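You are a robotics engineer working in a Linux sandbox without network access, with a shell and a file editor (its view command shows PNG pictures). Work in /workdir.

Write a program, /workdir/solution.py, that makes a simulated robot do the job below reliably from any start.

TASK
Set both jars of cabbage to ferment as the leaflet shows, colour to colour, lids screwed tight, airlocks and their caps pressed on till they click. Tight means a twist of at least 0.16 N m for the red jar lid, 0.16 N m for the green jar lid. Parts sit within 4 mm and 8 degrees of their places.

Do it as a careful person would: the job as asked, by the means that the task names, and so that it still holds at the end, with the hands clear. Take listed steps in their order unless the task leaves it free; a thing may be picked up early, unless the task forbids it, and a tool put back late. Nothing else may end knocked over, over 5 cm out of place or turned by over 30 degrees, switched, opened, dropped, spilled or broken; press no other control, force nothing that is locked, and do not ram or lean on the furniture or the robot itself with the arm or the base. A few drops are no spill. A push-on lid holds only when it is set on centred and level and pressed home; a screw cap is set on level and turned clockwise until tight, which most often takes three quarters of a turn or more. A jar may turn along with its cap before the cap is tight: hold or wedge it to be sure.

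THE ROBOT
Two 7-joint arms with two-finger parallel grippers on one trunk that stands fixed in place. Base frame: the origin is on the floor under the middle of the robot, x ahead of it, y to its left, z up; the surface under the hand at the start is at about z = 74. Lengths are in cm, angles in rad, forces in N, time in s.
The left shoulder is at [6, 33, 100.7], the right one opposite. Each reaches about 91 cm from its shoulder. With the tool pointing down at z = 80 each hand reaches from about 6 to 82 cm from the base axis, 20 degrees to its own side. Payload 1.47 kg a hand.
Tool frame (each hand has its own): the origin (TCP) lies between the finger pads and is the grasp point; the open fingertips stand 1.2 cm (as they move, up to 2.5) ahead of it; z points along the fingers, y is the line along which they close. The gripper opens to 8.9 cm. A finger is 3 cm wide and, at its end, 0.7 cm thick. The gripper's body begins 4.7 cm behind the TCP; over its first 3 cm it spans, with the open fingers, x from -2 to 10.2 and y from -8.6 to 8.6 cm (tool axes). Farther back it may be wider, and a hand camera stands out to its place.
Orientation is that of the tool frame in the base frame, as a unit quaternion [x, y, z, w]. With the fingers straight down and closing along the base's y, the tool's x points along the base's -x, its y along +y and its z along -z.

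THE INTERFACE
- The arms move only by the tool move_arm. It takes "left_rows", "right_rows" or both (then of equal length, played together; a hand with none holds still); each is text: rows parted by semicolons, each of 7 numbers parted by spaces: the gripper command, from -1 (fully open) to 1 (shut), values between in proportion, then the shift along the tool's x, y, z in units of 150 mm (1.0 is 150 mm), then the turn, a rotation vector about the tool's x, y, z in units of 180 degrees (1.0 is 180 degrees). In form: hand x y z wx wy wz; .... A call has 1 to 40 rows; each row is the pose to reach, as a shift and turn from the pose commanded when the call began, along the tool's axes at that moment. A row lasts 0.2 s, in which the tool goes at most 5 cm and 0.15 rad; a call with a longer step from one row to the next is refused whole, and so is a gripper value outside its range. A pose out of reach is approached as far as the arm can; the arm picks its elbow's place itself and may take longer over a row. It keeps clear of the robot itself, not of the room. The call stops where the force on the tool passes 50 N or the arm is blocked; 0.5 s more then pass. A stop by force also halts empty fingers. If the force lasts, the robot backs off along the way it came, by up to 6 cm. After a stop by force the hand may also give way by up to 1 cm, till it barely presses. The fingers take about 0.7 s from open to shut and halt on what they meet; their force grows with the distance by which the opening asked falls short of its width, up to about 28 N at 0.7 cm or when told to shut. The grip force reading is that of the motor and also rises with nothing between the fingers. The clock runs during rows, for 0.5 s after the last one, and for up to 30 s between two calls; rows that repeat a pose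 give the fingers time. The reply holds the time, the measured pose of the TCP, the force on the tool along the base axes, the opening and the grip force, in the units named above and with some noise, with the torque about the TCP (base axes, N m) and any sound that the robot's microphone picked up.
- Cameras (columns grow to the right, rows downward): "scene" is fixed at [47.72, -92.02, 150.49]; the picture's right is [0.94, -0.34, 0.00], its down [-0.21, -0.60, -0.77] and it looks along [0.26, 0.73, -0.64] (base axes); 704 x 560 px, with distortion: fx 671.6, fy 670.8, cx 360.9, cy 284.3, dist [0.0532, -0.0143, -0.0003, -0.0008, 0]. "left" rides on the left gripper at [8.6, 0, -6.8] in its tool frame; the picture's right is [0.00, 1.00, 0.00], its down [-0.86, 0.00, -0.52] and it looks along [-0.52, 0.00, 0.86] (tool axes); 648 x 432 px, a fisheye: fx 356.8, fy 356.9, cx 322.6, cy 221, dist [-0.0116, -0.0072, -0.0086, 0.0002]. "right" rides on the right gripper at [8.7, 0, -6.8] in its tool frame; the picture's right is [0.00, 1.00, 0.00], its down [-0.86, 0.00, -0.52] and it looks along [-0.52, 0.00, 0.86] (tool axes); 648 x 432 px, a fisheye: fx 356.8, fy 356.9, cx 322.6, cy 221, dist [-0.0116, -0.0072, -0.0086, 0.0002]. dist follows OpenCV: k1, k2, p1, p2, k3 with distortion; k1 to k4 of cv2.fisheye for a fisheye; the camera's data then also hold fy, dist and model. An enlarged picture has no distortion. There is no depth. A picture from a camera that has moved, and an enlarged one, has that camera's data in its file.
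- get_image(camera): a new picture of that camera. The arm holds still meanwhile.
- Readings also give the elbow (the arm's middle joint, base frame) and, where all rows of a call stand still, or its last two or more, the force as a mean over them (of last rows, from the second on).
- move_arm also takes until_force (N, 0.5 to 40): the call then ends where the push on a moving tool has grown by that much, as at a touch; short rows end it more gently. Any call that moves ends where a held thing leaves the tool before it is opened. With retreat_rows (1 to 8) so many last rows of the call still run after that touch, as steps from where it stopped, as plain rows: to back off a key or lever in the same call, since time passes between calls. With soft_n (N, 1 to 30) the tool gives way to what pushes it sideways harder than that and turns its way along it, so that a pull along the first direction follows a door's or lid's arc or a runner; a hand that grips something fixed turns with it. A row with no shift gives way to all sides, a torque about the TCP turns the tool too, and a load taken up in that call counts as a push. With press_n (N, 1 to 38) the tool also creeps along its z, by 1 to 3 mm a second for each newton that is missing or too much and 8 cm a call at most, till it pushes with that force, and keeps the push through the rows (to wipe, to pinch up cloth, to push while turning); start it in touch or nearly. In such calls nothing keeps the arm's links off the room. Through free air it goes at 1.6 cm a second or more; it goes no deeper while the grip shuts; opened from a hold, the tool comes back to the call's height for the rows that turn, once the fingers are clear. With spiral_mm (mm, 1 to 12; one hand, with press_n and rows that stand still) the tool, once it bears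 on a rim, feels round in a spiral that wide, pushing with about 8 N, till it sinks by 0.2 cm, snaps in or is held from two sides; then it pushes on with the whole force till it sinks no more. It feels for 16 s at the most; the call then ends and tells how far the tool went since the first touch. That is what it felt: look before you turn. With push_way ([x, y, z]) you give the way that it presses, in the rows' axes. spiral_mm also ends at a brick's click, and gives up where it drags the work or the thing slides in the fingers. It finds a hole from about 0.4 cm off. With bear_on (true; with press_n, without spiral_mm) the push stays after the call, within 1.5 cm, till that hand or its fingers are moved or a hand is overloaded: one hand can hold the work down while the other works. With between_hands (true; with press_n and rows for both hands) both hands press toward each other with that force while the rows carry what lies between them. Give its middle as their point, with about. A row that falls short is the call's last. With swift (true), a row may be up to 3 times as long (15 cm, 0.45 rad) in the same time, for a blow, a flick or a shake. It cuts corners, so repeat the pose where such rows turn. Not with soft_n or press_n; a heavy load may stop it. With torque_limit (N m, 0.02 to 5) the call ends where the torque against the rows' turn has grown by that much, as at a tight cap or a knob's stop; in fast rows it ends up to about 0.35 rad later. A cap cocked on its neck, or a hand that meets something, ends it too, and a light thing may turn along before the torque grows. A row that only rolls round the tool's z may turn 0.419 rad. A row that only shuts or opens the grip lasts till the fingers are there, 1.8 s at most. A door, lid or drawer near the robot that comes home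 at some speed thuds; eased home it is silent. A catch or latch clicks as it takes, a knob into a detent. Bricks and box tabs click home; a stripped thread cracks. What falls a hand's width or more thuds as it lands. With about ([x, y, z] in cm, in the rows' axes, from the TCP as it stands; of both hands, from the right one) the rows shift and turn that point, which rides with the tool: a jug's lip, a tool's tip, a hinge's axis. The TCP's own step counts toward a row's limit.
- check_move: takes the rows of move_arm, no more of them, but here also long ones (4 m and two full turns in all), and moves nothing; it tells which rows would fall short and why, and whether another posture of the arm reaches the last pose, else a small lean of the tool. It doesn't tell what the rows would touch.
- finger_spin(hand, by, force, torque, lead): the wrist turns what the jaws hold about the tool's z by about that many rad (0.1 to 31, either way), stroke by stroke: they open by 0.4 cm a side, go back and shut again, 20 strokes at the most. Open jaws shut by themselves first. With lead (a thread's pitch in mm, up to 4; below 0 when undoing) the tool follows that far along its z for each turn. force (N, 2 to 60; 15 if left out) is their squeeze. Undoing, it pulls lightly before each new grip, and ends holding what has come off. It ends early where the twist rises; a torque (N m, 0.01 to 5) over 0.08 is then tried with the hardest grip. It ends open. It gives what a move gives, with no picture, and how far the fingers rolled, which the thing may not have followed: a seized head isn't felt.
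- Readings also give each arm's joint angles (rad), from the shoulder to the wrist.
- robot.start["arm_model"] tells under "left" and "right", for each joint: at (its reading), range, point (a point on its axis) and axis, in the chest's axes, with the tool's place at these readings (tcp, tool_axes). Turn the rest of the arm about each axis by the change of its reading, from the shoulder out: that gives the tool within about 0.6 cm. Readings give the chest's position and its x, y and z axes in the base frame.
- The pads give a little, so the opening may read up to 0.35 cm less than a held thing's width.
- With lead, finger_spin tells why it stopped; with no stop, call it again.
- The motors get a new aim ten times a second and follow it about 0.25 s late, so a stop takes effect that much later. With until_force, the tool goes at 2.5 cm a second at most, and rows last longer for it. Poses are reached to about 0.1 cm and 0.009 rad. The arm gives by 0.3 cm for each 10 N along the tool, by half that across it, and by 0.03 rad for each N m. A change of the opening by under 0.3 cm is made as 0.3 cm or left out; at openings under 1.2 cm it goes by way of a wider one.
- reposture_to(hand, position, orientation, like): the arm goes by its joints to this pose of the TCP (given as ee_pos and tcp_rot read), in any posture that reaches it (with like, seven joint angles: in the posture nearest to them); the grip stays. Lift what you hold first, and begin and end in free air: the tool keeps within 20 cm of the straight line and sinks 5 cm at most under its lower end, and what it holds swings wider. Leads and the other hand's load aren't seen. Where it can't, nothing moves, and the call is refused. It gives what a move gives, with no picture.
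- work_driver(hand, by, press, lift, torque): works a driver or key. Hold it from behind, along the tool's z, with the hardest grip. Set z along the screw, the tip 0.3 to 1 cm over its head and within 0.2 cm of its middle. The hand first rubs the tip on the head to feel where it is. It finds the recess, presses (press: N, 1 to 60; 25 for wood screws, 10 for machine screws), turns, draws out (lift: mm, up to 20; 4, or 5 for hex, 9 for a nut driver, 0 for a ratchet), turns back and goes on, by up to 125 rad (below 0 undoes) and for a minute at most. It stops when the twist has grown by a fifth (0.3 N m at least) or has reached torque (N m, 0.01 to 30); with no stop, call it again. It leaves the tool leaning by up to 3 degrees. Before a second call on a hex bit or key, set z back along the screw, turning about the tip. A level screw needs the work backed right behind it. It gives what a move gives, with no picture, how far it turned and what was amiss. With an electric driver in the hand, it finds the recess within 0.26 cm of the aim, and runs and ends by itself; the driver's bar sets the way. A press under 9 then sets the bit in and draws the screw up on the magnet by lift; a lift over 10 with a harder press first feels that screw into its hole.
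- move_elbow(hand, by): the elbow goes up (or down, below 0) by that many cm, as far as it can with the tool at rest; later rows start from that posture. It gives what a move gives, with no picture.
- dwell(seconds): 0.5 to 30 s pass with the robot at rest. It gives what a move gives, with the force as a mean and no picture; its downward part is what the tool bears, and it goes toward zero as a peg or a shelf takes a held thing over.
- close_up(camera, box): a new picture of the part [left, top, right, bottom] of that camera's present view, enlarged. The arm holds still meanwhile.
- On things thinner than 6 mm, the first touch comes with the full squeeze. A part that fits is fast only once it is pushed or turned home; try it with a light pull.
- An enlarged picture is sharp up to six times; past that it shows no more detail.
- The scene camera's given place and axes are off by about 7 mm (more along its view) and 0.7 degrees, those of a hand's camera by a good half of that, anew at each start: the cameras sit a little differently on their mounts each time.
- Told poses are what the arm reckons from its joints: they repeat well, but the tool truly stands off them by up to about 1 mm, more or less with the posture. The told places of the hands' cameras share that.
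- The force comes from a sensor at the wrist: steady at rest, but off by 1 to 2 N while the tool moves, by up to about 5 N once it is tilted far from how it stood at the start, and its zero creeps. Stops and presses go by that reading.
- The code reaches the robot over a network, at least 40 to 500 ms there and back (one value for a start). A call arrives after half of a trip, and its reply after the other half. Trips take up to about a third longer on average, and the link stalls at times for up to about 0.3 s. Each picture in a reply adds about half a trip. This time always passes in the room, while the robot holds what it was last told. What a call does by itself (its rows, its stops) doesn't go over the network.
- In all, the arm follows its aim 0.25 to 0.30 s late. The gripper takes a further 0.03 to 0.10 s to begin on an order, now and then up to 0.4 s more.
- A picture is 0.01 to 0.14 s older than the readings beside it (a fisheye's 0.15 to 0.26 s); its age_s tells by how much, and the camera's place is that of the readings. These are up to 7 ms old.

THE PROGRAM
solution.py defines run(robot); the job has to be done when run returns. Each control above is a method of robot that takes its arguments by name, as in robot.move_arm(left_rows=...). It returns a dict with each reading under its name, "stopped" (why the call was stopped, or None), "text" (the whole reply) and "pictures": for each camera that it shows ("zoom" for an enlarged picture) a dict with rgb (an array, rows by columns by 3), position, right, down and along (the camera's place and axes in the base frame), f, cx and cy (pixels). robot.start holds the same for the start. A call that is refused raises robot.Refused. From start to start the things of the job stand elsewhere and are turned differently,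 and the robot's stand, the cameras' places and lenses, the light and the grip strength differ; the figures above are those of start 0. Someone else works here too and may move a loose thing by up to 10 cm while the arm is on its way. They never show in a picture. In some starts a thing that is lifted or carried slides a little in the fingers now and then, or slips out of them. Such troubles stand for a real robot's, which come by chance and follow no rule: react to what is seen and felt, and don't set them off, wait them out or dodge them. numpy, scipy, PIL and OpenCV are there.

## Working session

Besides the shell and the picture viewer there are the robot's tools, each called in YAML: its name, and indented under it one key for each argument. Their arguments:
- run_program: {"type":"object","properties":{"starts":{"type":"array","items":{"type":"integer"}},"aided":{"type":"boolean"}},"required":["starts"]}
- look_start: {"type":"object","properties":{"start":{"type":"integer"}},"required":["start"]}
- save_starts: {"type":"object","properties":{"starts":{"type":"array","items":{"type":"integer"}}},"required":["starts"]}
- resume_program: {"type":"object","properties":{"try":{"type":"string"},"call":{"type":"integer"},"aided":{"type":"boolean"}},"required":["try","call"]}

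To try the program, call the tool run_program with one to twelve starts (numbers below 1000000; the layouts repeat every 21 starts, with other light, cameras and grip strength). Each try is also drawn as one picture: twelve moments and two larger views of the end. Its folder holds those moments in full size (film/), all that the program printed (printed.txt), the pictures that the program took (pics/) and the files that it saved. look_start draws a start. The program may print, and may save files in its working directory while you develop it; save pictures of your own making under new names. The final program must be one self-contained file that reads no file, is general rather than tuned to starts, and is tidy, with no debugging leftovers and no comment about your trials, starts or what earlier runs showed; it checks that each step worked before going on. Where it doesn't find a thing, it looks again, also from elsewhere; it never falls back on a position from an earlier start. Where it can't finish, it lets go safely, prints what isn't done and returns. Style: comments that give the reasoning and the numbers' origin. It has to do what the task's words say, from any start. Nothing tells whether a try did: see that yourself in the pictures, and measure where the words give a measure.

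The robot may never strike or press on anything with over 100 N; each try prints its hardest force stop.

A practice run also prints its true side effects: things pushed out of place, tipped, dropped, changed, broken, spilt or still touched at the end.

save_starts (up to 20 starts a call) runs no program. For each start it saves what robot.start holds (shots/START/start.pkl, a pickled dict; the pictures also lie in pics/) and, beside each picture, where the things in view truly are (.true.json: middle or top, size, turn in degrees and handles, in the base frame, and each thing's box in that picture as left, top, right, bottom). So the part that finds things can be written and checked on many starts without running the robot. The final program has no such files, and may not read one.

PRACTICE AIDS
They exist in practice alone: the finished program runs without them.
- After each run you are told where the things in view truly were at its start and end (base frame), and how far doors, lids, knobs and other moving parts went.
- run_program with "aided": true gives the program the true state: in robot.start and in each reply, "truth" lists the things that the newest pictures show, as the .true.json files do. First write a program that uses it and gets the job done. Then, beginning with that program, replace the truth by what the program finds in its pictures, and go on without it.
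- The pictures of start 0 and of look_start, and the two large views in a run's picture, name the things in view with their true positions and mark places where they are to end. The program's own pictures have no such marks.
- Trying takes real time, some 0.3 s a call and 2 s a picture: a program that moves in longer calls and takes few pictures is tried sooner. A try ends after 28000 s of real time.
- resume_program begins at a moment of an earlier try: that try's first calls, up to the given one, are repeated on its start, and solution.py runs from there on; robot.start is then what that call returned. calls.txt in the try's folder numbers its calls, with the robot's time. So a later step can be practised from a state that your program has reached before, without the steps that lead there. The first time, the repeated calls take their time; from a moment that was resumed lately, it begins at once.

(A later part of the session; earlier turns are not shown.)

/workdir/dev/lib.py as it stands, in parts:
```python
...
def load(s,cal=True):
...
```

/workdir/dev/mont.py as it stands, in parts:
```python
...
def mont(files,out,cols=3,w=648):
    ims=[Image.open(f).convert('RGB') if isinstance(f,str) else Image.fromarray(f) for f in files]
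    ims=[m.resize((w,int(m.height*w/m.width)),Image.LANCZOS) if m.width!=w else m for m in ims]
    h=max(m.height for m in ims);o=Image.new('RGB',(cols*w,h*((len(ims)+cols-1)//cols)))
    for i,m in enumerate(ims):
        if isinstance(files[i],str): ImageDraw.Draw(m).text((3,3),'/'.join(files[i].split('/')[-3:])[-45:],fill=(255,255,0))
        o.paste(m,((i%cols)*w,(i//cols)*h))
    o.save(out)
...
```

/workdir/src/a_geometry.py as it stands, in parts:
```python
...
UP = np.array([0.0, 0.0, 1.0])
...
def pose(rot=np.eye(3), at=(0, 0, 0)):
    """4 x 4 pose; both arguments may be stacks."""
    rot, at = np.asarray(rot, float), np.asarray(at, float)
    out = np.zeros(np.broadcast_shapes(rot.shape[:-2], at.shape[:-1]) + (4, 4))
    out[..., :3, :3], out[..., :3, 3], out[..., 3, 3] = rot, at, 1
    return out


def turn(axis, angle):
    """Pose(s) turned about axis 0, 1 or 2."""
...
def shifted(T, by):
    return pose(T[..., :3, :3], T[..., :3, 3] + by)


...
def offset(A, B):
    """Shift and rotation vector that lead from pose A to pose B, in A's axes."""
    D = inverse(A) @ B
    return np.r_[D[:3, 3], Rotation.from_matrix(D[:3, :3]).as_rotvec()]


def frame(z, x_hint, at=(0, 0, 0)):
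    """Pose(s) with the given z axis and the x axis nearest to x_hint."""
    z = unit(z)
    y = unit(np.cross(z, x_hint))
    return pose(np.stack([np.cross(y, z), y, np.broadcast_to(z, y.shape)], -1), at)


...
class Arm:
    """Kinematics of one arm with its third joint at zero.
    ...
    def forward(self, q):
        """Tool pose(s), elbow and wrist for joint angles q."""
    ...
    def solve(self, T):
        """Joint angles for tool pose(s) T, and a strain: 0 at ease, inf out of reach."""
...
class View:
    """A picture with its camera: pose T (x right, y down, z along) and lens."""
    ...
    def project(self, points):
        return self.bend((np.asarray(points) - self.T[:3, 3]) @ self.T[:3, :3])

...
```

```bash
cd /workdir && cat src/b_calibrate.py && cat dev/lib.py && cat dev/collect.py && cat dev/mont.py
```

```text
# ------------------------------------------------------------- calibration

def calibrate(views):
    """Mounting error of each camera, from features that two pictures share.

    The errors are chosen so that the two rays to a feature meet. Rolling the wrist
    between pictures reveals the sideways error; the height comes from the features
    that lie on the table top.
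    """
    sift = cv2.SIFT_create(1500, contrastThreshold=0.01, enable_precise_upscale=True)
    matcher = cv2.BFMatcher()
    features, pairs = [], []
    for view in views:
        keys, codes = sift.detectAndCompute(cv2.cvtColor(view.rgb, cv2.COLOR_RGB2GRAY), None)
        features.append((view.local_rays(cv2.KeyPoint_convert(keys)), codes))
    for i, (rays, codes) in enumerate(features):
        for j, (other_rays, other_codes) in enumerate(features[:i]):
            pairs += [(i, j, *rays[a.queryIdx], *other_rays[a.trainIdx])
                      for a, b in matcher.knnMatch(codes, other_codes, 2)
                      if a.distance < 0.8 * b.distance]
    pairs = np.array(pairs)
    first, second = pairs[:, :2].astype(int).T
    places = {view.camera: pose(at=view.mount[:3, 3]) for view in views}

    def errors(x):
        return {camera: place @ nudge(v) @ inverse(place)
                for (camera, place), v in zip(places.items(), x.reshape(-1, 6))}

    def meeting(x):
        error = errors(x)
        T = np.array([view.correct(error[view.camera]).T for view in views])
        a = (T[first, :3, :3] @ pairs[:, 2:5, None])[..., 0]
        b = (T[second, :3, :3] @ pairs[:, 5:8, None])[..., 0]
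        base, normal = T[second, :3, 3] - T[first, :3, 3], np.cross(a, b)
        spread = np.linalg.norm(normal, axis=1) + 1e-9
        far = np.sum(np.cross(base, b) * normal, 1) / spread**2
        return np.sum(base * normal, 1) / spread, T[first, 2, 3] + far * a[:, 2] - TABLE, spread

    x = np.zeros(6 * len(places))
    expected = np.tile([0.5] * 3 + [0.008] * 3, len(places))
    for gate in (3.0, 0.8, 0.35, 0.25):
        gap, height, spread = meeting(x)
        matched = (np.abs(gap) < gate) & (height > -3) & (height < 28)
        on_table = matched & (np.abs(height) < 0.7) & (spread > 0.3) & (gate < 0.5)

        def residuals(x):
            gap, height, _ = meeting(x)
            r = np.r_[gap[matched], (height * spread)[on_table] * 2] * 4 / gate
            return np.r_[np.sign(r) * np.sqrt(np.log1p(r * r)) * gate * 2, x / expected]

        x = least_squares(residuals, x, x_scale=expected).x
    meeting(x)
    return errors(x)
import glob,pickle,sys,os
os.chdir('/workdir');sys.path.insert(0,'dev')
for _f in sorted(glob.glob('src/*.py')): exec(compile(open(_f).read(),_f,'exec'))
from mont import mont
np.set_printoptions(precision=3,suppress=True,linewidth=170)
def load(s,cal=True):
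    d=pickle.load(open(f'data/{s}.pkl','rb'));V=[]
    for w in d['views']:
        v=View(w['pic'],w['cam'],w['tool'],8.88 if w['cam']!='scene' else None);v.tag=w['tag'];v.thing=w.get('thing');V.append(v)
    if cal:
        f=f'data/{s}.cal'
        if not os.path.exists(f): pickle.dump(calibrate([v for v in V if not v.thing]),open(f,'wb'))
        E=pickle.load(open(f,'rb'))
        for v in V: v.correct(E[v.camera])
    return V,d['truth']
def rectify(v,T,xr,yr,res=.02,grid=1.):
    X=np.stack(np.meshgrid(np.arange(*xr,res),np.arange(*yr,res)[::-1]),-1)
    P=np.concatenate([X,np.zeros(X.shape[:2]+(1,))],-1);u=np.float32(v.project(apply(T,P.reshape(-1,3))).reshape(X.shape))
    m=cv2.remap(v.rgb,u[...,0],u[...,1],cv2.INTER_CUBIC)
    for x in np.arange(np.ceil(xr[0]),xr[1],grid):
        for y in np.arange(np.ceil(yr[0]),yr[1],grid):
            cv2.drawMarker(m,(int(round((x-xr[0])/res)),int(round(m.shape[0]-1-(y-yr[0])/res))),(0,0,255) if x or y else (0,255,255),cv2.MARKER_CROSS,5)
    return m

import pickle
MOUNT={}
def run(robot):
    st=robot.start; f=open('log.txt','w'); out=[]
    arms={h:Arm(h,st) for h in SIDE}; S={'r':st}
    truth={}
    def tr(r):
        for t in r.get('truth',[]): truth[(t['name'],round(t['centre'][0]/3),round(t['centre'][1]/3))]=t
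    tr(st)
    def tool(h):
        r=S['r'];return pose(Rotation.from_quat(r[h+'_tcp_rot']).as_matrix(),r[h+'_ee_pos'])
    for h in SIDE: MOUNT[h]=inverse(tool(h))@View(st['pictures'][h],h).T
    def jo(h,q):
        T=arms[h].forward(q)[0]
        try:
            r=robot.reposture_to(hand=h,position=T[:3,3].tolist(),orientation=Rotation.from_matrix(T[:3,:3]).as_quat().tolist(),like=[float(v) for v in q]);S['r']=r
            print(h,np.round(q,2),np.round(np.array(r[h+'_joint angles'])-q,2),r['stopped'],r['clock'],file=f);return True
        except robot.Refused as e: print(h,np.round(q,2),T[:3,3],'refused',e,file=f);return False
    def cam(eye,at,roll,h):
        head=np.arctan2(at[1]-arms[h].shoulder[1],at[0]-arms[h].shoulder[0])+roll
        return frame(np.subtract(at,eye),[np.sin(head),-np.cos(head),0],eye)@inverse(MOUNT[h])
    def keep(tag,h,r,key):
        tr(r);out.append(dict(tag=tag,cam=h,pic=r['pictures'][key],tool=tool(h) if h!='scene' else None,truth=r.get('truth'),state={k:v for k,v in S['r'].items() if k not in('pictures','truth')}))
    park=lambda h: jo(h,np.array([0.1,-0.25,0,2.0,0,1.1,0]))
    for h in SIDE: park(h)
    time.sleep(.4);keep('scene','scene',robot.get_image(camera='scene'),'scene')
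    for h,s in SIDE.items():
        Q=[]
        for eye,at,roll in [((66,44,122),(70,47,74),0),((85,38,113),(80,42,74),0),((74,8,119),(70,6,74),0.3)]:
            eye=np.array(eye)*[1,s,1]-[0,4,0];at=np.array(at)*[1,s,1]-[0,4,0]
            q,c=arms[h].solve(cam(eye,at,roll*s,h));assert np.isfinite(c);Q.append(q)
        q,c=arms[h].solve(frame(-UP,[1,0,0],[61,22*s-4,103]));assert np.isfinite(c)
        for r in(-2.1,0,2.1): Q.append(np.r_[q[:6],r])
        for q in Q:
            if jo(h,q):
                time.sleep(.4);keep('survey',h,robot.get_image(camera=h),h)
        for t in sorted(truth.values(),key=lambda t:t['centre'][1]*s):
            c=np.array(t['centre'])
            if any(w in t['name'] for w in('board','leaflet','shirt')) or max(t['size'])>26 or not any(w in t['name'] for w in('jar','airlock','weight')): continue
            if (c[1]>-2)!=(s>0): continue
            size=max(t['size']);dist=max(22,size*1.3+10);used=[]
            for k in range(2):
                az,el,roll=np.meshgrid(np.arange(12)*np.pi/6,[0.05,.3,.6],np.arange(-3,4)*.5);az,el,roll=az.ravel(),el.ravel(),roll.ravel()
                d=np.c_[np.sin(el)*np.cos(az),np.sin(el)*np.sin(az),np.cos(el)]
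                eyes=c+d*np.maximum(dist,(104-c[2])/d[:,2:]);Ts=np.array([cam(e,c,r,h) for e,r in zip(eyes,roll)])
                q,cost=arms[h].solve(Ts)
                cost=cost+.3*np.abs(q-S['r'][h+'_joint angles']).max(1)+np.where((eyes[:,0]>80)&(np.abs(eyes[:,1]+5)<40),9,0)
                cost+= 3*np.maximum(0.65-angle_between(d,used[0]),0) if used else el*2
                i=np.argmin(cost);used.append(d[i])
                if np.isfinite(cost[i]) and jo(h,q[i]):
                    v=View(st['pictures'][h],h);v.T=tool(h)@MOUNT[h];u=v.project(c);rad=v.f[0]*(size/2+2.5)/np.linalg.norm(eyes[i]-c)
                    time.sleep(.4);keep(t['name'],h,robot.close_up(camera=h,box=[int(u[0]-rad),max(0,int(u[1]-rad)),int(u[0]+rad),min(431,int(u[1]+rad))]),'zoom');out[-1]['thing']=t
        park(h)
    pickle.dump(dict(views=out,truth=list(truth.values()),start=st),open('data.pkl','wb'));f.close()
import sys,glob
from PIL import Image,ImageDraw
def mont(files,out,cols=3,w=648):
    ims=[Image.open(f).convert('RGB') if isinstance(f,str) else Image.fromarray(f) for f in files]
    ims=[m.resize((w,int(m.height*w/m.width)),Image.LANCZOS) if m.width!=w else m for m in ims]
    h=max(m.height for m in ims);o=Image.new('RGB',(cols*w,h*((len(ims)+cols-1)//cols)))
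    for i,m in enumerate(ims):
        if isinstance(files[i],str): ImageDraw.Draw(m).text((3,3),'/'.join(files[i].split('/')[-3:])[-45:],fill=(255,255,0))
        o.paste(m,((i%cols)*w,(i//cols)*h))
    o.save(out)
if __name__=='__main__':
    mont(sys.argv[3:],'/tmp/a.png',int(sys.argv[1]),int(sys.argv[2]))
```

View /workdir/start0/pics/000_scene.png

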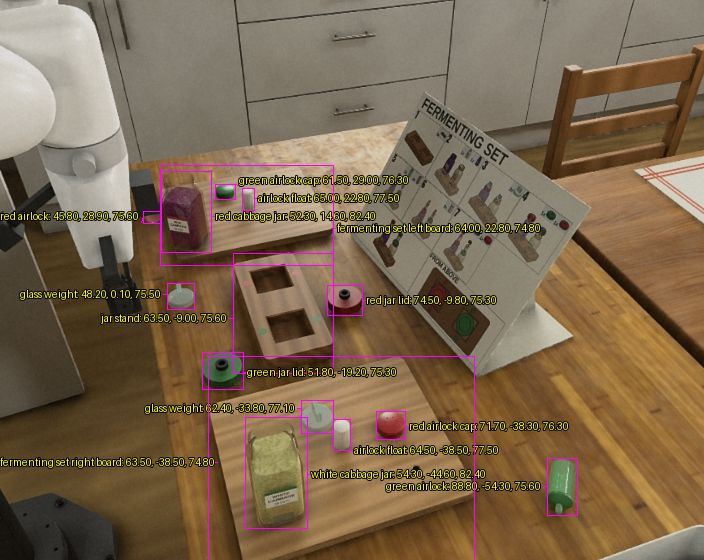

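```bash
cd /workdir && cat > /tmp/t.py <<'E'
exec(open('dev/lib.py').read())
V,tr=load(0)
for t in tr: print(t)
d=pickle.load(open('data/0.pkl','rb'))
print(d['start'].keys()); print(d['start']['text'][:1500])
print([ (v.tag,v.camera) for v in V])
mont([v.rgb for v in V if v.thing],'/tmp/a.png',7,280)
E
python3 /tmp/t.py
```

```text
{'name': 'jar stand', 'centre': [63.5, -9.0, 75.6], 'size': [25.0, 11.0, 3.2], 'yaw': -90.0, 'tilt': 0, 'foot_top_z': [74.0, 77.2]}
{'name': 'red cabbage jar', 'centre': [52.3, 14.6, 82.4], 'size': [6.0, 6.0, 13.7], 'yaw': -35.0, 'tilt': 0, 'foot_top_z': [75.6, 89.3]}
{'name': 'glass weight', 'centre': [48.2, 0.1, 75.5], 'size': [4.4, 4.4, 3.1], 'yaw': 88.0, 'tilt': 0, 'foot_top_z': [74.0, 77.1]}
{'name': 'airlock float', 'centre': [65.0, 22.8, 77.5], 'size': [2.2, 2.2, 3.9], 'yaw': -90.0, 'tilt': 0, 'foot_top_z': [75.6, 79.5]}
{'name': 'white cabbage jar', 'centre': [54.3, -44.6, 82.4], 'size': [6.0, 6.0, 13.7], 'yaw': 178.0, 'tilt': 0, 'foot_top_z': [75.6, 89.3]}
{'name': 'glass weight', 'centre': [62.4, -33.8, 77.1], 'size': [4.4, 4.4, 3.1], 'yaw': 91.0, 'tilt': 0, 'foot_top_z': [75.6, 78.7]}
{'name': 'airlock float', 'centre': [64.5, -38.5, 77.5], 'size': [2.2, 2.2, 3.9], 'yaw': -90.0, 'tilt': 0, 'foot_top_z': [75.6, 79.5]}
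{'name': 'red jar lid', 'centre': [74.5, -9.8, 75.3], 'size': [6.0, 6.0, 2.6], 'yaw': -156.0, 'tilt': 0, 'foot_top_z': [74.0, 76.6]}
{'name': 'red airlock', 'centre': [45.8, 28.9, 75.6], 'size': [3.2, 3.2, 7.1], 'yaw': 105.0, 'tilt': 90, 'foot_top_z': [74.0, 77.2]}
{'name': 'red airlock cap', 'centre': [71.7, -38.3, 76.3], 'size': [3.8, 3.8, 1.4], 'yaw': -12.0, 'tilt': 0, 'foot_top_z': [75.6, 77.0]}
{'name': 'green jar lid', 'centre': [51.8, -19.2, 75.3], 'size': [6.0, 6.0, 2.6], 'yaw': 50.0, 'tilt': 0, 'foot_top_z': [74.0, 76.6]}
{'name': 'green airlock', 'centre': [88.8, -54.3, 75.6], 'size': [3.2, 3.2, 7.1], 'yaw': -128.0, 'tilt': 90, 'foot_top_z': [74.0, 77.2]}
{'name': 'green airlock cap', 'centre': [61.5, 29.0, 76.3], 'size': [3.8, 3.8, 1.4], 'yaw': 1.0, 'tilt': 0, 'foot_top_z': [75.6, 77.0]}
{'name': 'fermenting set right board', 'centre': [63.5, -38.5, 74.8], 'size': [25.5, 30.0, 1.6], 'yaw': -90.0, 'tilt': 0, 'foot_top_z': [74.0, 75.6]}
{'name': 'fermenting set left board', 'centre': [64.0, 22.8, 74.8], 'size': [25.5, 30.0, 1.6], 'yaw': -90.0, 'tilt': 0, 'foot_top_z': [74.0, 75.6]}
{'name': 'fermenting set leaflet', 'centre': [94.4, -10.4, 87.3], 'size': [42.0, 19.3, 26.5], 'yaw': -81.0, 'tilt': 0, 'foot_top_z': [74.0, 100.5]}
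{'name': 'folded green t-shirt', 'centre': [59.1, -76.9, 79.2], 'size': [18.9, 22.9, 2.1], 'yaw': -90.0, 'tilt': 0, 'foot_top_z': [78.2, 80.2]}
{'name': 'blue t-shirt', 'centre': [88.3, -78.2, 77.5], 'corners': [[76.1, -76.1, 74.5], [85.6, -86.6, 76.3], [99.1, -80.4, 77.4], [85.9, -67.5, 75.2]], 'top_z': 84.2, 'own_corners': [[85.8, -80.9, 74.5], [86.9, -75.0, 74.5], [85.2, -69.1, 74.5], [92.8, -82.7, 74.5]], 'lies_open': 0.2, 'neck': [89.5, -76.9, 80.2]}
{'name': 'washing tub', 'centre': [87.5, -77.0, 77.0], 'size': [23.0, 27.0, 6.0], 'yaw': -90.0, 'tilt': 0, 'foot_top_z': [74.0, 80.0]}
dict_keys(['stopped', 'text', 'clock', 'left_ee_pos', 'left_tcp_rot', 'left_contact_force', 'left_wrist_torque', 'left_width', 'left_grip_force', 'left_joint angles', 'left_elbow', 'right_ee_pos', 'right_tcp_rot', 'right_contact_force', 'right_wrist_torque', 'right_width', 'right_grip_force', 'right_joint angles', 'right_elbow', 'chest position', 'chest axes', 'truth', 'pictures', 'arm_model'])
clock: 0.0
left_ee_pos: [37.66, 10.7, 107.42]
left_tcp_rot: [-0.001, 1.0, 0.0, 0.0]
left_contact_force: [0.0, 0.0, 0.0]
left_wrist_torque: [0.0, 0.0, 0.0]
left_width: 8.88
left_grip_force: 0.0
left_joint angles: [0.77, -0.311, -0.131, 2.047, -0.04, 1.405, -2.489]
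left_elbow: [3.6, 36.3, 130.21]
right_ee_pos: [42.35, -28.99, 103.58]
right_tcp_rot: [-0.001, 1.0, 0.0, 0.0]
right_contact_force: [0.0, 0.0, 0.0]
right_wrist_torque: [0.0, 0.0, 0.0]
right_width: 8.88
right_grip_force: 0.0
right_joint angles: [1.115, -0.595, -0.785, 2.203, -0.414, 1.401, -2.644]
right_elbow: [3.5, -46.59, 126.97]
chest position: [0.0, 0.01, 100.69]
chest axes: [[1.0, 0.0004, 0.0], [-0.0004, 1.0, 0.0], [0.0, 0.0, 1.0]]
[('scene', 'scene'), ('survey', 'left'), ('survey', 'left'), ('survey', 'left'), ('survey', 'left'), ('survey', 'left'), ('survey', 'left'), ('glass weight', 'left'), ('glass weight', 'left'), ('red cabbage jar', 'left'), ('red cabbage jar', 'left'), ('airlock float', 'left'), ('airlock float', 'left'), ('red airlock', 'left'), ('red airlock', 'left'), ('green airlock cap', 'left'), ('green airlock cap', 'left'), ('survey', 'right'), ('survey', 'right'), ('survey', 'right'), ('survey', 'right'), ('survey', 'right'), ('survey', 'right'), ('jar stand', 'right'), ('jar stand', 'right'), ('red jar lid', 'right'), ('red jar lid', 'right'), ('green jar lid', 'right'), ('green jar lid', 'right'), ('glass weight', 'right'), ('glass weight', 'right'), ('red airlock cap', 'right'), ('red airlock cap', 'right'), ('airlock float', 'right'), ('airlock float', 'right'), ('white cabbage jar', 'right'), ('white cabbage jar', 'right'), ('green airlock', 'right'), ('green airlock', 'right')]
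```

View /tmp/a.png

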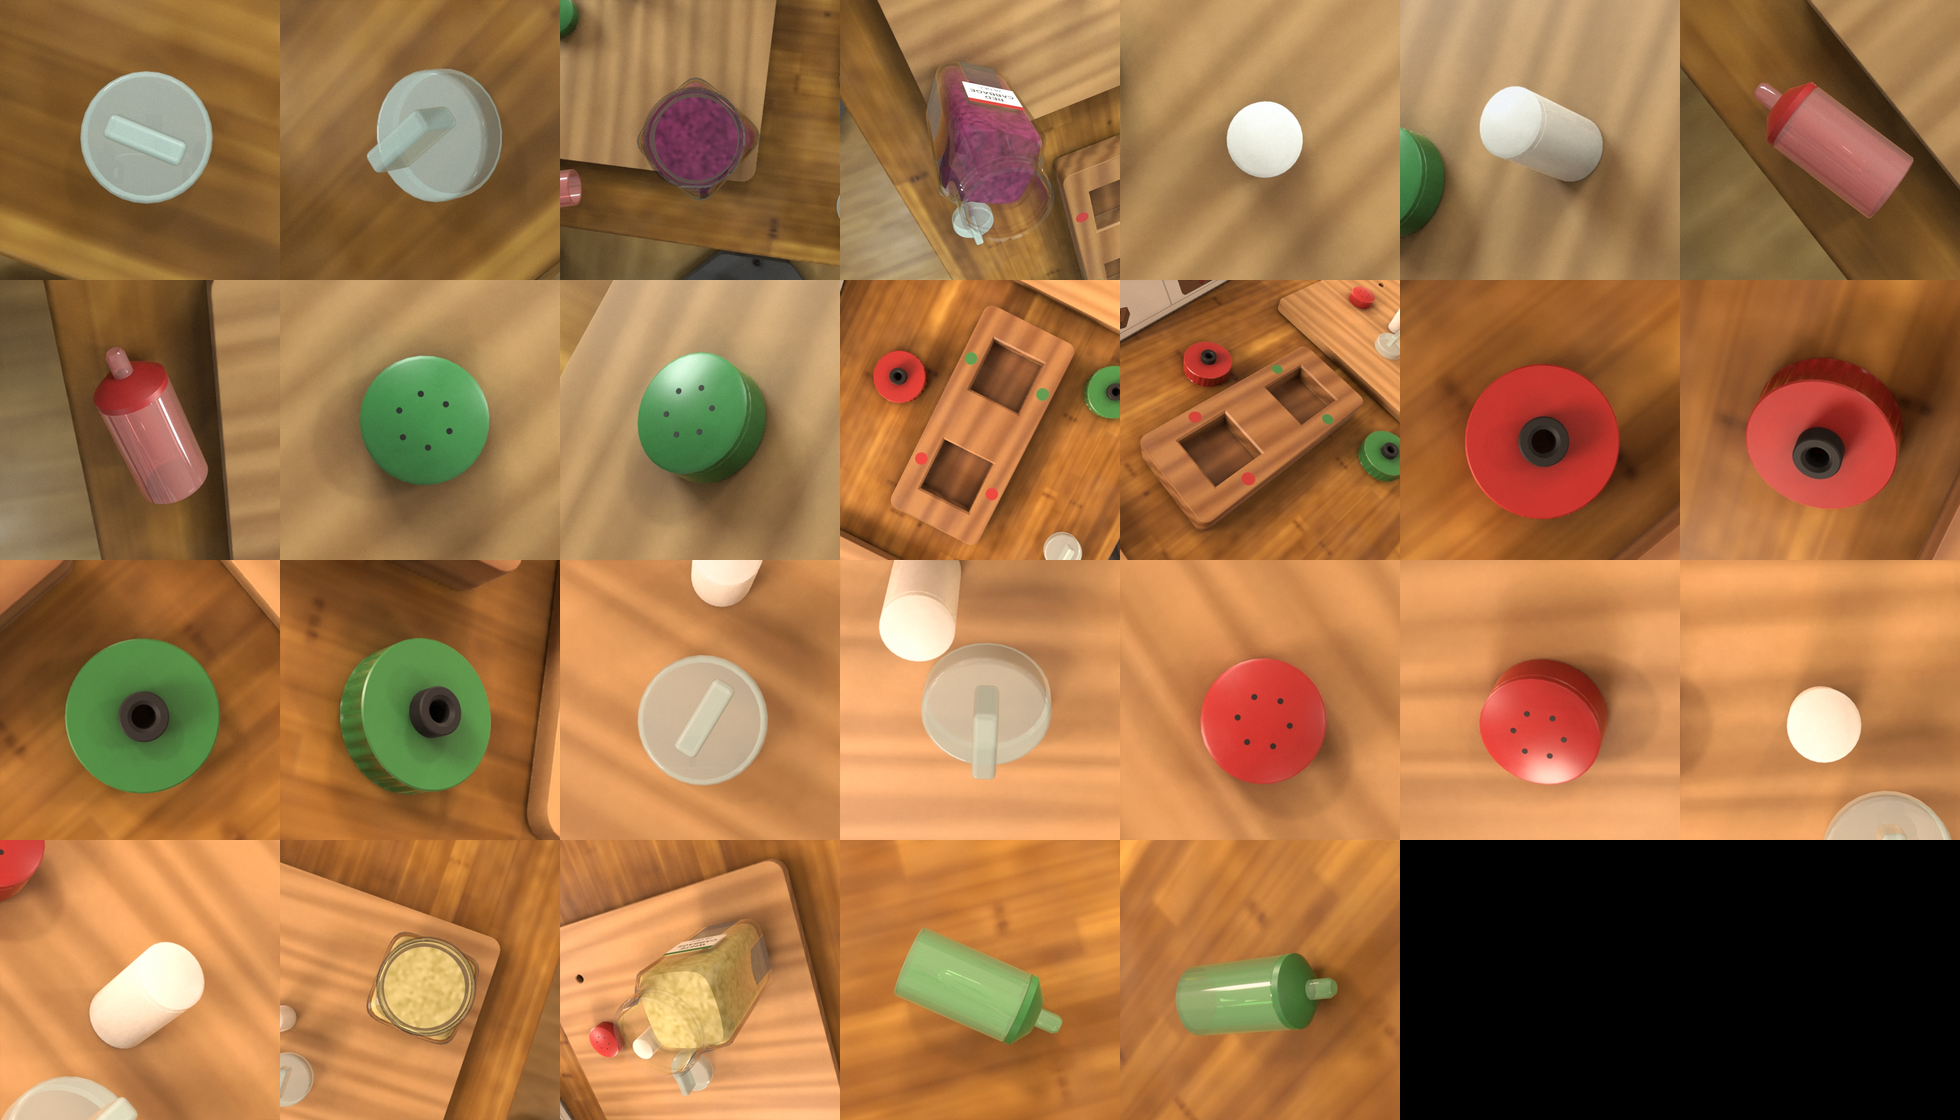

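```bash
cd /workdir && cat > /tmp/t.py <<'E'
import pickle
ab={'jar stand':'S','red cabbage jar':'rJ','white cabbage jar':'gJ','glass weight':'W','airlock float':'F','red jar lid':'rL','green jar lid':'gL','red airlock':'rA','green airlock':'gA','red airlock cap':'rC','green airlock cap':'gC'}
for s in range(20):
    tr=pickle.load(open(f'data/{s}.pkl','rb'))['truth']
    print(s,' '.join(f"{ab[t['name']]}({t['centre'][0]:.0f},{t['centre'][1]:.0f}"+(f",y{t['yaw']:.0f}" if t['tilt']>60 or ab[t['name']]=='S' else '')+(f",t{t['tilt']}" if 3<t['tilt']<88 else '')+')' for t in sorted([t for t in tr if t['name'] in ab],key=lambda t:list(ab).index(t['name']))))
E
python3 /tmp/t.py; cat runs/007_start0/calls.txt 2>/dev/null | head -5; ls runs | tail -3
```

```text
0 S(64,-9,y-90) rJ(52,15) gJ(54,-45) W(48,0) W(62,-34) F(65,23) F(64,-38) rL(74,-10) gL(52,-19) rA(46,29,y105) gA(89,-54,y-128) rC(72,-38) gC(62,29)
1 S(64,-3,y-89) rJ(49,28) gJ(50,-4) W(78,40) W(53,-14) F(64,26) F(64,-34) rL(66,-50) gL(75,18) rA(48,5,y129) gA(74,-10,y-75) rC(67,-28) gC(62,41)
2 S(62,-4,y-93) rJ(49,31) gJ(50,-14) W(77,-1) W(81,-46,t26) F(64,25) F(64,-34) rL(47,0) gL(75,29) rA(74,7,y177) gA(46,-39,y95) rC(56,-42) gC(69,42)
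3 S(68,1,y-90) rJ(94,33,y-80) gJ(80,7) W(75,22) W(57,-6) F(70,30) F(67,-30) rL(65,-18) gL(70,40) rA(53,8,y149) gA(80,-3,y-105) rC(50,-33,t37) gC(55,34)
4 S(65,-14,y-90) rJ(47,-1) gJ(88,-54,y-96) W(53,-13) W(60,-53) F(64,16) F(64,-43) rL(47,-33,t24) gL(57,4) rA(77,38,y144) gA(80,-62,y-3) rC(70,-53) gC(70,25)
5 S(64,-13,y-98) rJ(58,9) gJ(49,-48) W(50,6,t29) W(45,-24) F(64,20) F(61,-41) rL(61,-47) gL(48,-4) rA(85,30,y76) gA(67,-58,y-161) rC(75,-54,t31) gC(56,27)
6 S(64,1,y-90) rJ(51,35) gJ(75,2) W(53,-6) W(57,-39) F(63,30) F(63,-28) rL(50,-39) gL(51,4) rA(80,43,y74) gA(77,-49,y-39) rC(50,-27) gC(62,44,t39)
7 S(66,6,y-86) rJ(82,42) gJ(68,-16) W(71,45) W(66,-33) F(64,36) F(63,-27) rL(48,-16,t24) gL(50,14) rA(43,28,y143) gA(84,-34,y-88) rC(69,-41,t32) gC(65,48)
8 S(66,-2,y-95) rJ(68,42) gJ(75,-25) W(48,16,t37) W(52,-17) F(64,29) F(63,-36) rL(48,-39) gL(51,3) rA(46,34,y-173) gA(61,-55,y175) rC(45,-18) gC(59,38)
9 S(64,-8,y-90) rJ(52,-1) gJ(76,1) W(77,35,t37) W(76,-35,t34) F(64,20) F(60,-36) rL(48,-34) gL(54,-14) rA(46,28,y83) gA(61,-57,y-150) rC(58,-29) gC(60,36)
10 S(64,7,y-81) rJ(71,59,y-176) gJ(70,-13) W(73,32) W(46,0) F(62,36) F(64,-24) rL(51,-14) gL(47,34) rA(81,39,y-108) gA(46,-31,y-149) rC(77,-40) gC(45,18)
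11 S(66,-10,y-94) rJ(58,45,y1) gJ(72,-63,y-6) W(57,8) W(57,-52) F(62,20) F(61,-40) rL(69,-33) gL(46,10,t25) rA(83,26,y-58) gA(65,-60,y93) rC(48,-18) gC(44,24)
12 S(65,-5,y-86) rJ(69,35) gJ(60,-41) W(48,4) W(73,-49,t33) F(61,28) F(63,-34) rL(44,-38) gL(50,-8) rA(54,10,y-101) gA(71,-41) rC(76,-20) gC(57,21)
13 S(68,-16,y-86) rJ(61,38,y101) gJ(60,-52) W(56,17) W(52,-54) F(64,16) F(64,-44) rL(49,-35) gL(80,19,t23) rA(73,36,y101) gA(45,-45,y126) rC(73,-54) gC(50,-10)
14 S(65,7,y-83) rJ(73,29) gJ(86,-24,y3) W(54,9) W(60,-30) F(64,39) F(62,-22) rL(49,-18) gL(65,27) rA(75,20,y88) gA(77,-40,y89) rC(61,-37) gC(49,18)
15 S(62,-12,y-103) rJ(50,12) gJ(85,-39,y-95) W(45,2) W(75,-27,t26) F(63,20) F(62,-41) rL(62,-55,t25) gL(62,30) rA(86,26,y166) gA(87,-55,y-4) rC(55,-32) gC(44,-7)
16 S(66,-0,y-92) rJ(50,43) gJ(63,-52,y7,t85) W(73,30) W(69,-19) F(62,30) F(65,-29) rL(50,2) gL(55,24) rA(80,42,y-97) gA(85,-25,y95) rC(50,-42,t37) gC(65,44,t29)
17 S(65,-3,y-93) rJ(70,42) gJ(64,-47) W(77,11,t33) W(67,-28) F(65,26) F(64,-34) rL(46,-35,t24) gL(52,-2) rA(46,29,y-79) gA(77,-9,y-44) rC(50,-12) gC(50,39,t36)
18 S(66,-4,y-110) rJ(68,46) gJ(90,-43,y-92) W(51,-5) W(45,-25) F(64,29) F(65,-34) rL(54,-30) gL(48,8) rA(72,36) gA(66,-49,y-83) rC(71,-32) gC(70,25)
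19 S(64,5,y-87) rJ(60,47) gJ(58,-28) W(52,28) W(47,-22,t41) F(62,34) F(64,-24) rL(61,-40) gL(47,47,t22) rA(84,43,y79) gA(76,-1,y17) rC(45,-15) gC(75,33)
007_start17
007_start18
007_start19
```

```bash
cd /workdir && cat > dev/exp_base.py <<'E'

class H:
    def __init__(s,robot,h,S,f):
        s.robot,s.h,s.S,s.f=robot,h,S,f; s.arm=Arm(h,robot.start); s.g=-1
    def __getitem__(s,k): return np.array(s.S['r'][s.h+'_'+k])
    @property
    def T(s): return pose(Rotation.from_quat(s['tcp_rot']).as_matrix(),s['ee_pos'])
    def log(s,tag,r,T=None):
        s.S['r']=r
        extra={k:v for k,v in r.items() if not k.startswith(('left_','right_','chest')) and k not in('pictures','truth','text','clock')}
        print(f"{r['clock']:.1f}",tag,'pos',s['ee_pos'],'err',None if T is None else np.r_[s.T[:3,3]-T[:3,3],offset(T,s.T)[3:]].round(3),'F',s['contact_force'],'M',s['wrist_torque'],'w',s['width'],s['grip_force'],'q3',s['joint angles'][2],extra,file=s.f,flush=True)
    def jo(s,T):
        q,c=s.arm.solve(T);assert np.isfinite(c),(T,q)
        s.log('jo',s.robot.reposture_to(hand=s.h,position=T[:3,3].tolist(),orientation=Rotation.from_matrix(T[:3,:3]).as_quat().tolist(),like=q.tolist()),T)
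    def mv(s,T=None,w=None,n=1,step=3,tag='mv',**kw):
        if w is not None: s.g=float(np.clip(1-2*w/8.88,-1,1))
        v=offset(s.T,s.T if T is None else T);n=int(max(n,np.ceil(np.linalg.norm(v[:3])/step),np.ceil(np.linalg.norm(v[3:])/.14)))
        rows=';'.join(' '.join('%.5f'%x for x in [s.g,*(v[:3]*k/n/15),*(v[3:]*k/n/np.pi)]) for k in range(1,n+1))
        s.log(tag+str(kw or '')+(f' w={w}' if w is not None else ''),s.robot.move_arm(**{s.h+'_rows':rows},**kw),T)
    def by(s,d,**kw): s.mv(shifted(s.T,d),**kw)
    def pic(s,scene=None):
        time.sleep(.3);r=s.robot.get_image(camera=s.h)
        if scene is not None:
            v=View(s.robot.start['pictures']['scene'],'scene');u=v.project(scene)
            r=s.robot.close_up(camera='scene',box=[int(u[0]-70),int(u[1]-70),int(u[0]+70),int(u[1]+70)])
            for t in r['truth']:
                if np.linalg.norm(np.subtract(t['centre'],scene)[:2])<4: print('   ',t,file=s.f)
def down(yaw,at): return frame(-UP,[np.cos(yaw),np.sin(yaw),0],at)
E
cat > dev/exp1.py <<'E'

def run(robot):
    np.set_printoptions(precision=3,suppress=True,linewidth=200)
    f=open('log.txt','w');S={'r':robot.start};L=H(robot,'left',S,f);R=H(robot,'right',S,f)
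    for h in (L,R): h.jo(h.arm.forward(np.array([0.1,-0.25,0,2.0,0,1.1,0]))[0])
    tr=robot.get_image(camera='scene')['truth']
    def th(n): 
        t=max([t for t in tr if t['name']==n],key=lambda t:t['centre'][1]);print(t,file=f);return np.r_[t['centre'][:2],t['foot_top_z'][0]],np.radians(t['yaw'])
    wrap=lambda a,p:(a+p/2)%p-p/2
    c,sy=th('jar stand');P=c-6.05*np.array([np.cos(sy),np.sin(sy),0]);print('pocket',P,file=f);sy=wrap(sy,np.pi/2)
    def pick(T,w,hi):
        L.mv(shifted(T,[0,0,hi-T[2,3]]),w=w,step=4.5);L.mv(shifted(T,[0,0,3]));L.mv(T,until_force=8);L.mv(w=0);L.by([0,0,hi-T[2,3]]);L.pic()
    # jar
    c,y=th('red cabbage jar');pick(down(wrap(y,np.pi/2),c+[0,0,10]),8.88,102)
    L.mv(down(sy,P+[0,0,28]),step=4.5);L.mv(down(sy,P+[0,0,14]));L.mv(down(sy,P+[0,0,14]));L.mv(down(sy,P+[0,0,9.5]),until_force=8);L.mv(n=5,press_n=15,spiral_mm=4)
    L.mv(w=8.88);L.by([0,0,16]);L.pic(P+[0,0,8])
    # weight
    c,y=th('glass weight');pick(down(wrap(y,np.pi),c+[0,0,1.3+2.5]),2.5,100)
    L.mv(down(0,P+[0,0,26]),step=4.5);L.mv(down(0,P+[0,0,19.5]));L.mv(down(0,P+[0,0,19.5]));L.pic(P+[0,0,13]);L.mv(down(0,P+[0,0,13]),until_force=5);L.mv(n=5,press_n=8,spiral_mm=4)
    L.mv(w=1.5);L.by([0,0,12]);L.pic(P+[0,0,13])
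    # lid
    c,y=th('green jar lid');pick(down(0,c+[0,0,2.35]),8,100)
    L.mv(down(1.5,P+[0,0,26]),step=4.5);L.mv(down(1.5,P+[0,0,18]));L.mv(down(1.5,P+[0,0,18]));L.mv(down(1.5,P+[0,0,14]),until_force=5);L.pic(P+[0,0,13])
    for k in range(7): L.mv(L.T@turn(2,.5),press_n=6,torque_limit=.3)
    for k in range(2):
        r=robot.finger_spin(hand='left',by=6,force=30,torque=.3,lead=3);L.log('spin',r);print(r['text'],file=f)
    L.mv(w=8.88);L.by([0,0,14]);L.pic(P+[0,0,13])
    # airlock
    c,y=th('red airlock');pick(down(0,c+[0,0,6.5]),5,106)
    L.mv(down(0,P+[0,0,32]),step=4.5);L.mv(down(0,P+[0,0,23.5]));L.mv(down(0,P+[0,0,23.5]));L.pic(P+[0,0,16]);L.mv(down(0,P+[0,0,19]),until_force=4);L.mv(n=5,press_n=38,spiral_mm=4)
    L.mv(w=5);L.by([0,0,10]);L.pic(P+[0,0,18])
    c,y=th('airlock float');pick(down(0,c+[0,0,5]),4,106)
    L.mv(down(0,P+[0,0,32]),step=4.5);L.mv(down(0,P+[0,0,28]));L.mv(down(0,P+[0,0,20]),until_force=4);L.mv(w=3.2);L.by([0,0,8]);L.pic(P+[0,0,18])
    c,y=th('green airlock cap');pick(down(0,c+[0,0,2.65]),5.2,106)
    L.mv(down(0,P+[0,0,32]),step=4.5);L.mv(down(0,P+[0,0,26]));L.mv(down(0,P+[0,0,26]));L.pic(P+[0,0,20]);L.mv(down(0,P+[0,0,20]),until_force=4);L.mv(n=5,press_n=38,spiral_mm=4)
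    L.mv(w=5.5);L.by([0,0,8]);L.pic(P+[0,0,18])
E
cat src/a_geometry.py dev/exp_base.py dev/exp1.py > solution.py
```

```text
(no output)
```

run_program:
  starts: [18]
  aided: true

```text
start 18: the program ran to its end; ended at 285 s after 107 calls; force stops 0; side effects: none; picture: runs/008_start18/film.png
truly, at the start (base frame, cm): jar stand middle [65.8, -4.5, 75.6], turned -110.0 degrees; red cabbage jar middle [67.8, 45.9, 80.8], turned -31.0 degrees; glass weight middle [51.1, -4.7, 75.5], turned 109.0 degrees; airlock float middle [64.2, 28.9, 77.5], turned -91.0 degrees; white cabbage jar middle [90.3, -42.7, 77.5], turned -92.0 degrees; glass weight middle [45.1, -24.8, 75.5], turned -60.0 degrees; airlock float middle [64.7, -34.5, 77.5], turned -91.0 degrees; red jar lid middle [54.4, -30.5, 76.9], turned 100.0 degrees; red airlock middle [72.3, 35.8, 78.1], turned -91.0 degrees; red airlock cap middle [70.6, -31.8, 76.3], turned -162.0 degrees; green jar lid middle [48.5, 8.5, 75.3], turned 17.0 degrees; green airlock middle [65.9, -49.2, 75.6], turned -83.0 degrees; green airlock cap middle [69.7, 25.4, 76.3], turned 21.0 degrees; fermenting set right board middle [63.7, -34.5, 74.8], turned -91.0 degrees; fermenting set left board middle [63.2, 28.9, 74.8], turned -91.0 degrees
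truly, at the end (base frame, cm): jar stand middle [65.8, -4.3, 75.6], turned -111.0 degrees; red cabbage jar middle [68.0, 1.4, 82.0], turned -23.0 degrees; glass weight middle [68.1, 1.4, 87.0], turned -180.0 degrees; airlock float middle [62.4, 11.7, 75.0], turned -162.0 degrees; white cabbage jar middle [90.3, -42.7, 77.5], turned -92.0 degrees; glass weight middle [45.1, -24.8, 75.5], turned -60.0 degrees; airlock float middle [64.7, -34.5, 77.5], turned -91.0 degrees; red jar lid middle [54.4, -30.5, 76.9], turned 100.0 degrees; red airlock middle [71.9, 10.4, 75.6], turned -72.0 degrees; red airlock cap middle [70.6, -31.8, 76.3], turned -162.0 degrees; green jar lid middle [68.0, 1.5, 88.8], turned -68.0 degrees; green airlock middle [65.9, -49.2, 75.6], turned -83.0 degrees; green airlock cap middle [68.1, 1.3, 90.0], turned 19.0 degrees; fermenting set leaflet middle [93.8, -4.2, 87.3], turned -80.0 degrees; fermenting set left board middle [63.2, 29.0, 74.8], turned -91.0 degrees; fermenting set right board middle [63.7, -34.5, 74.8], turned -91.0 degrees
```

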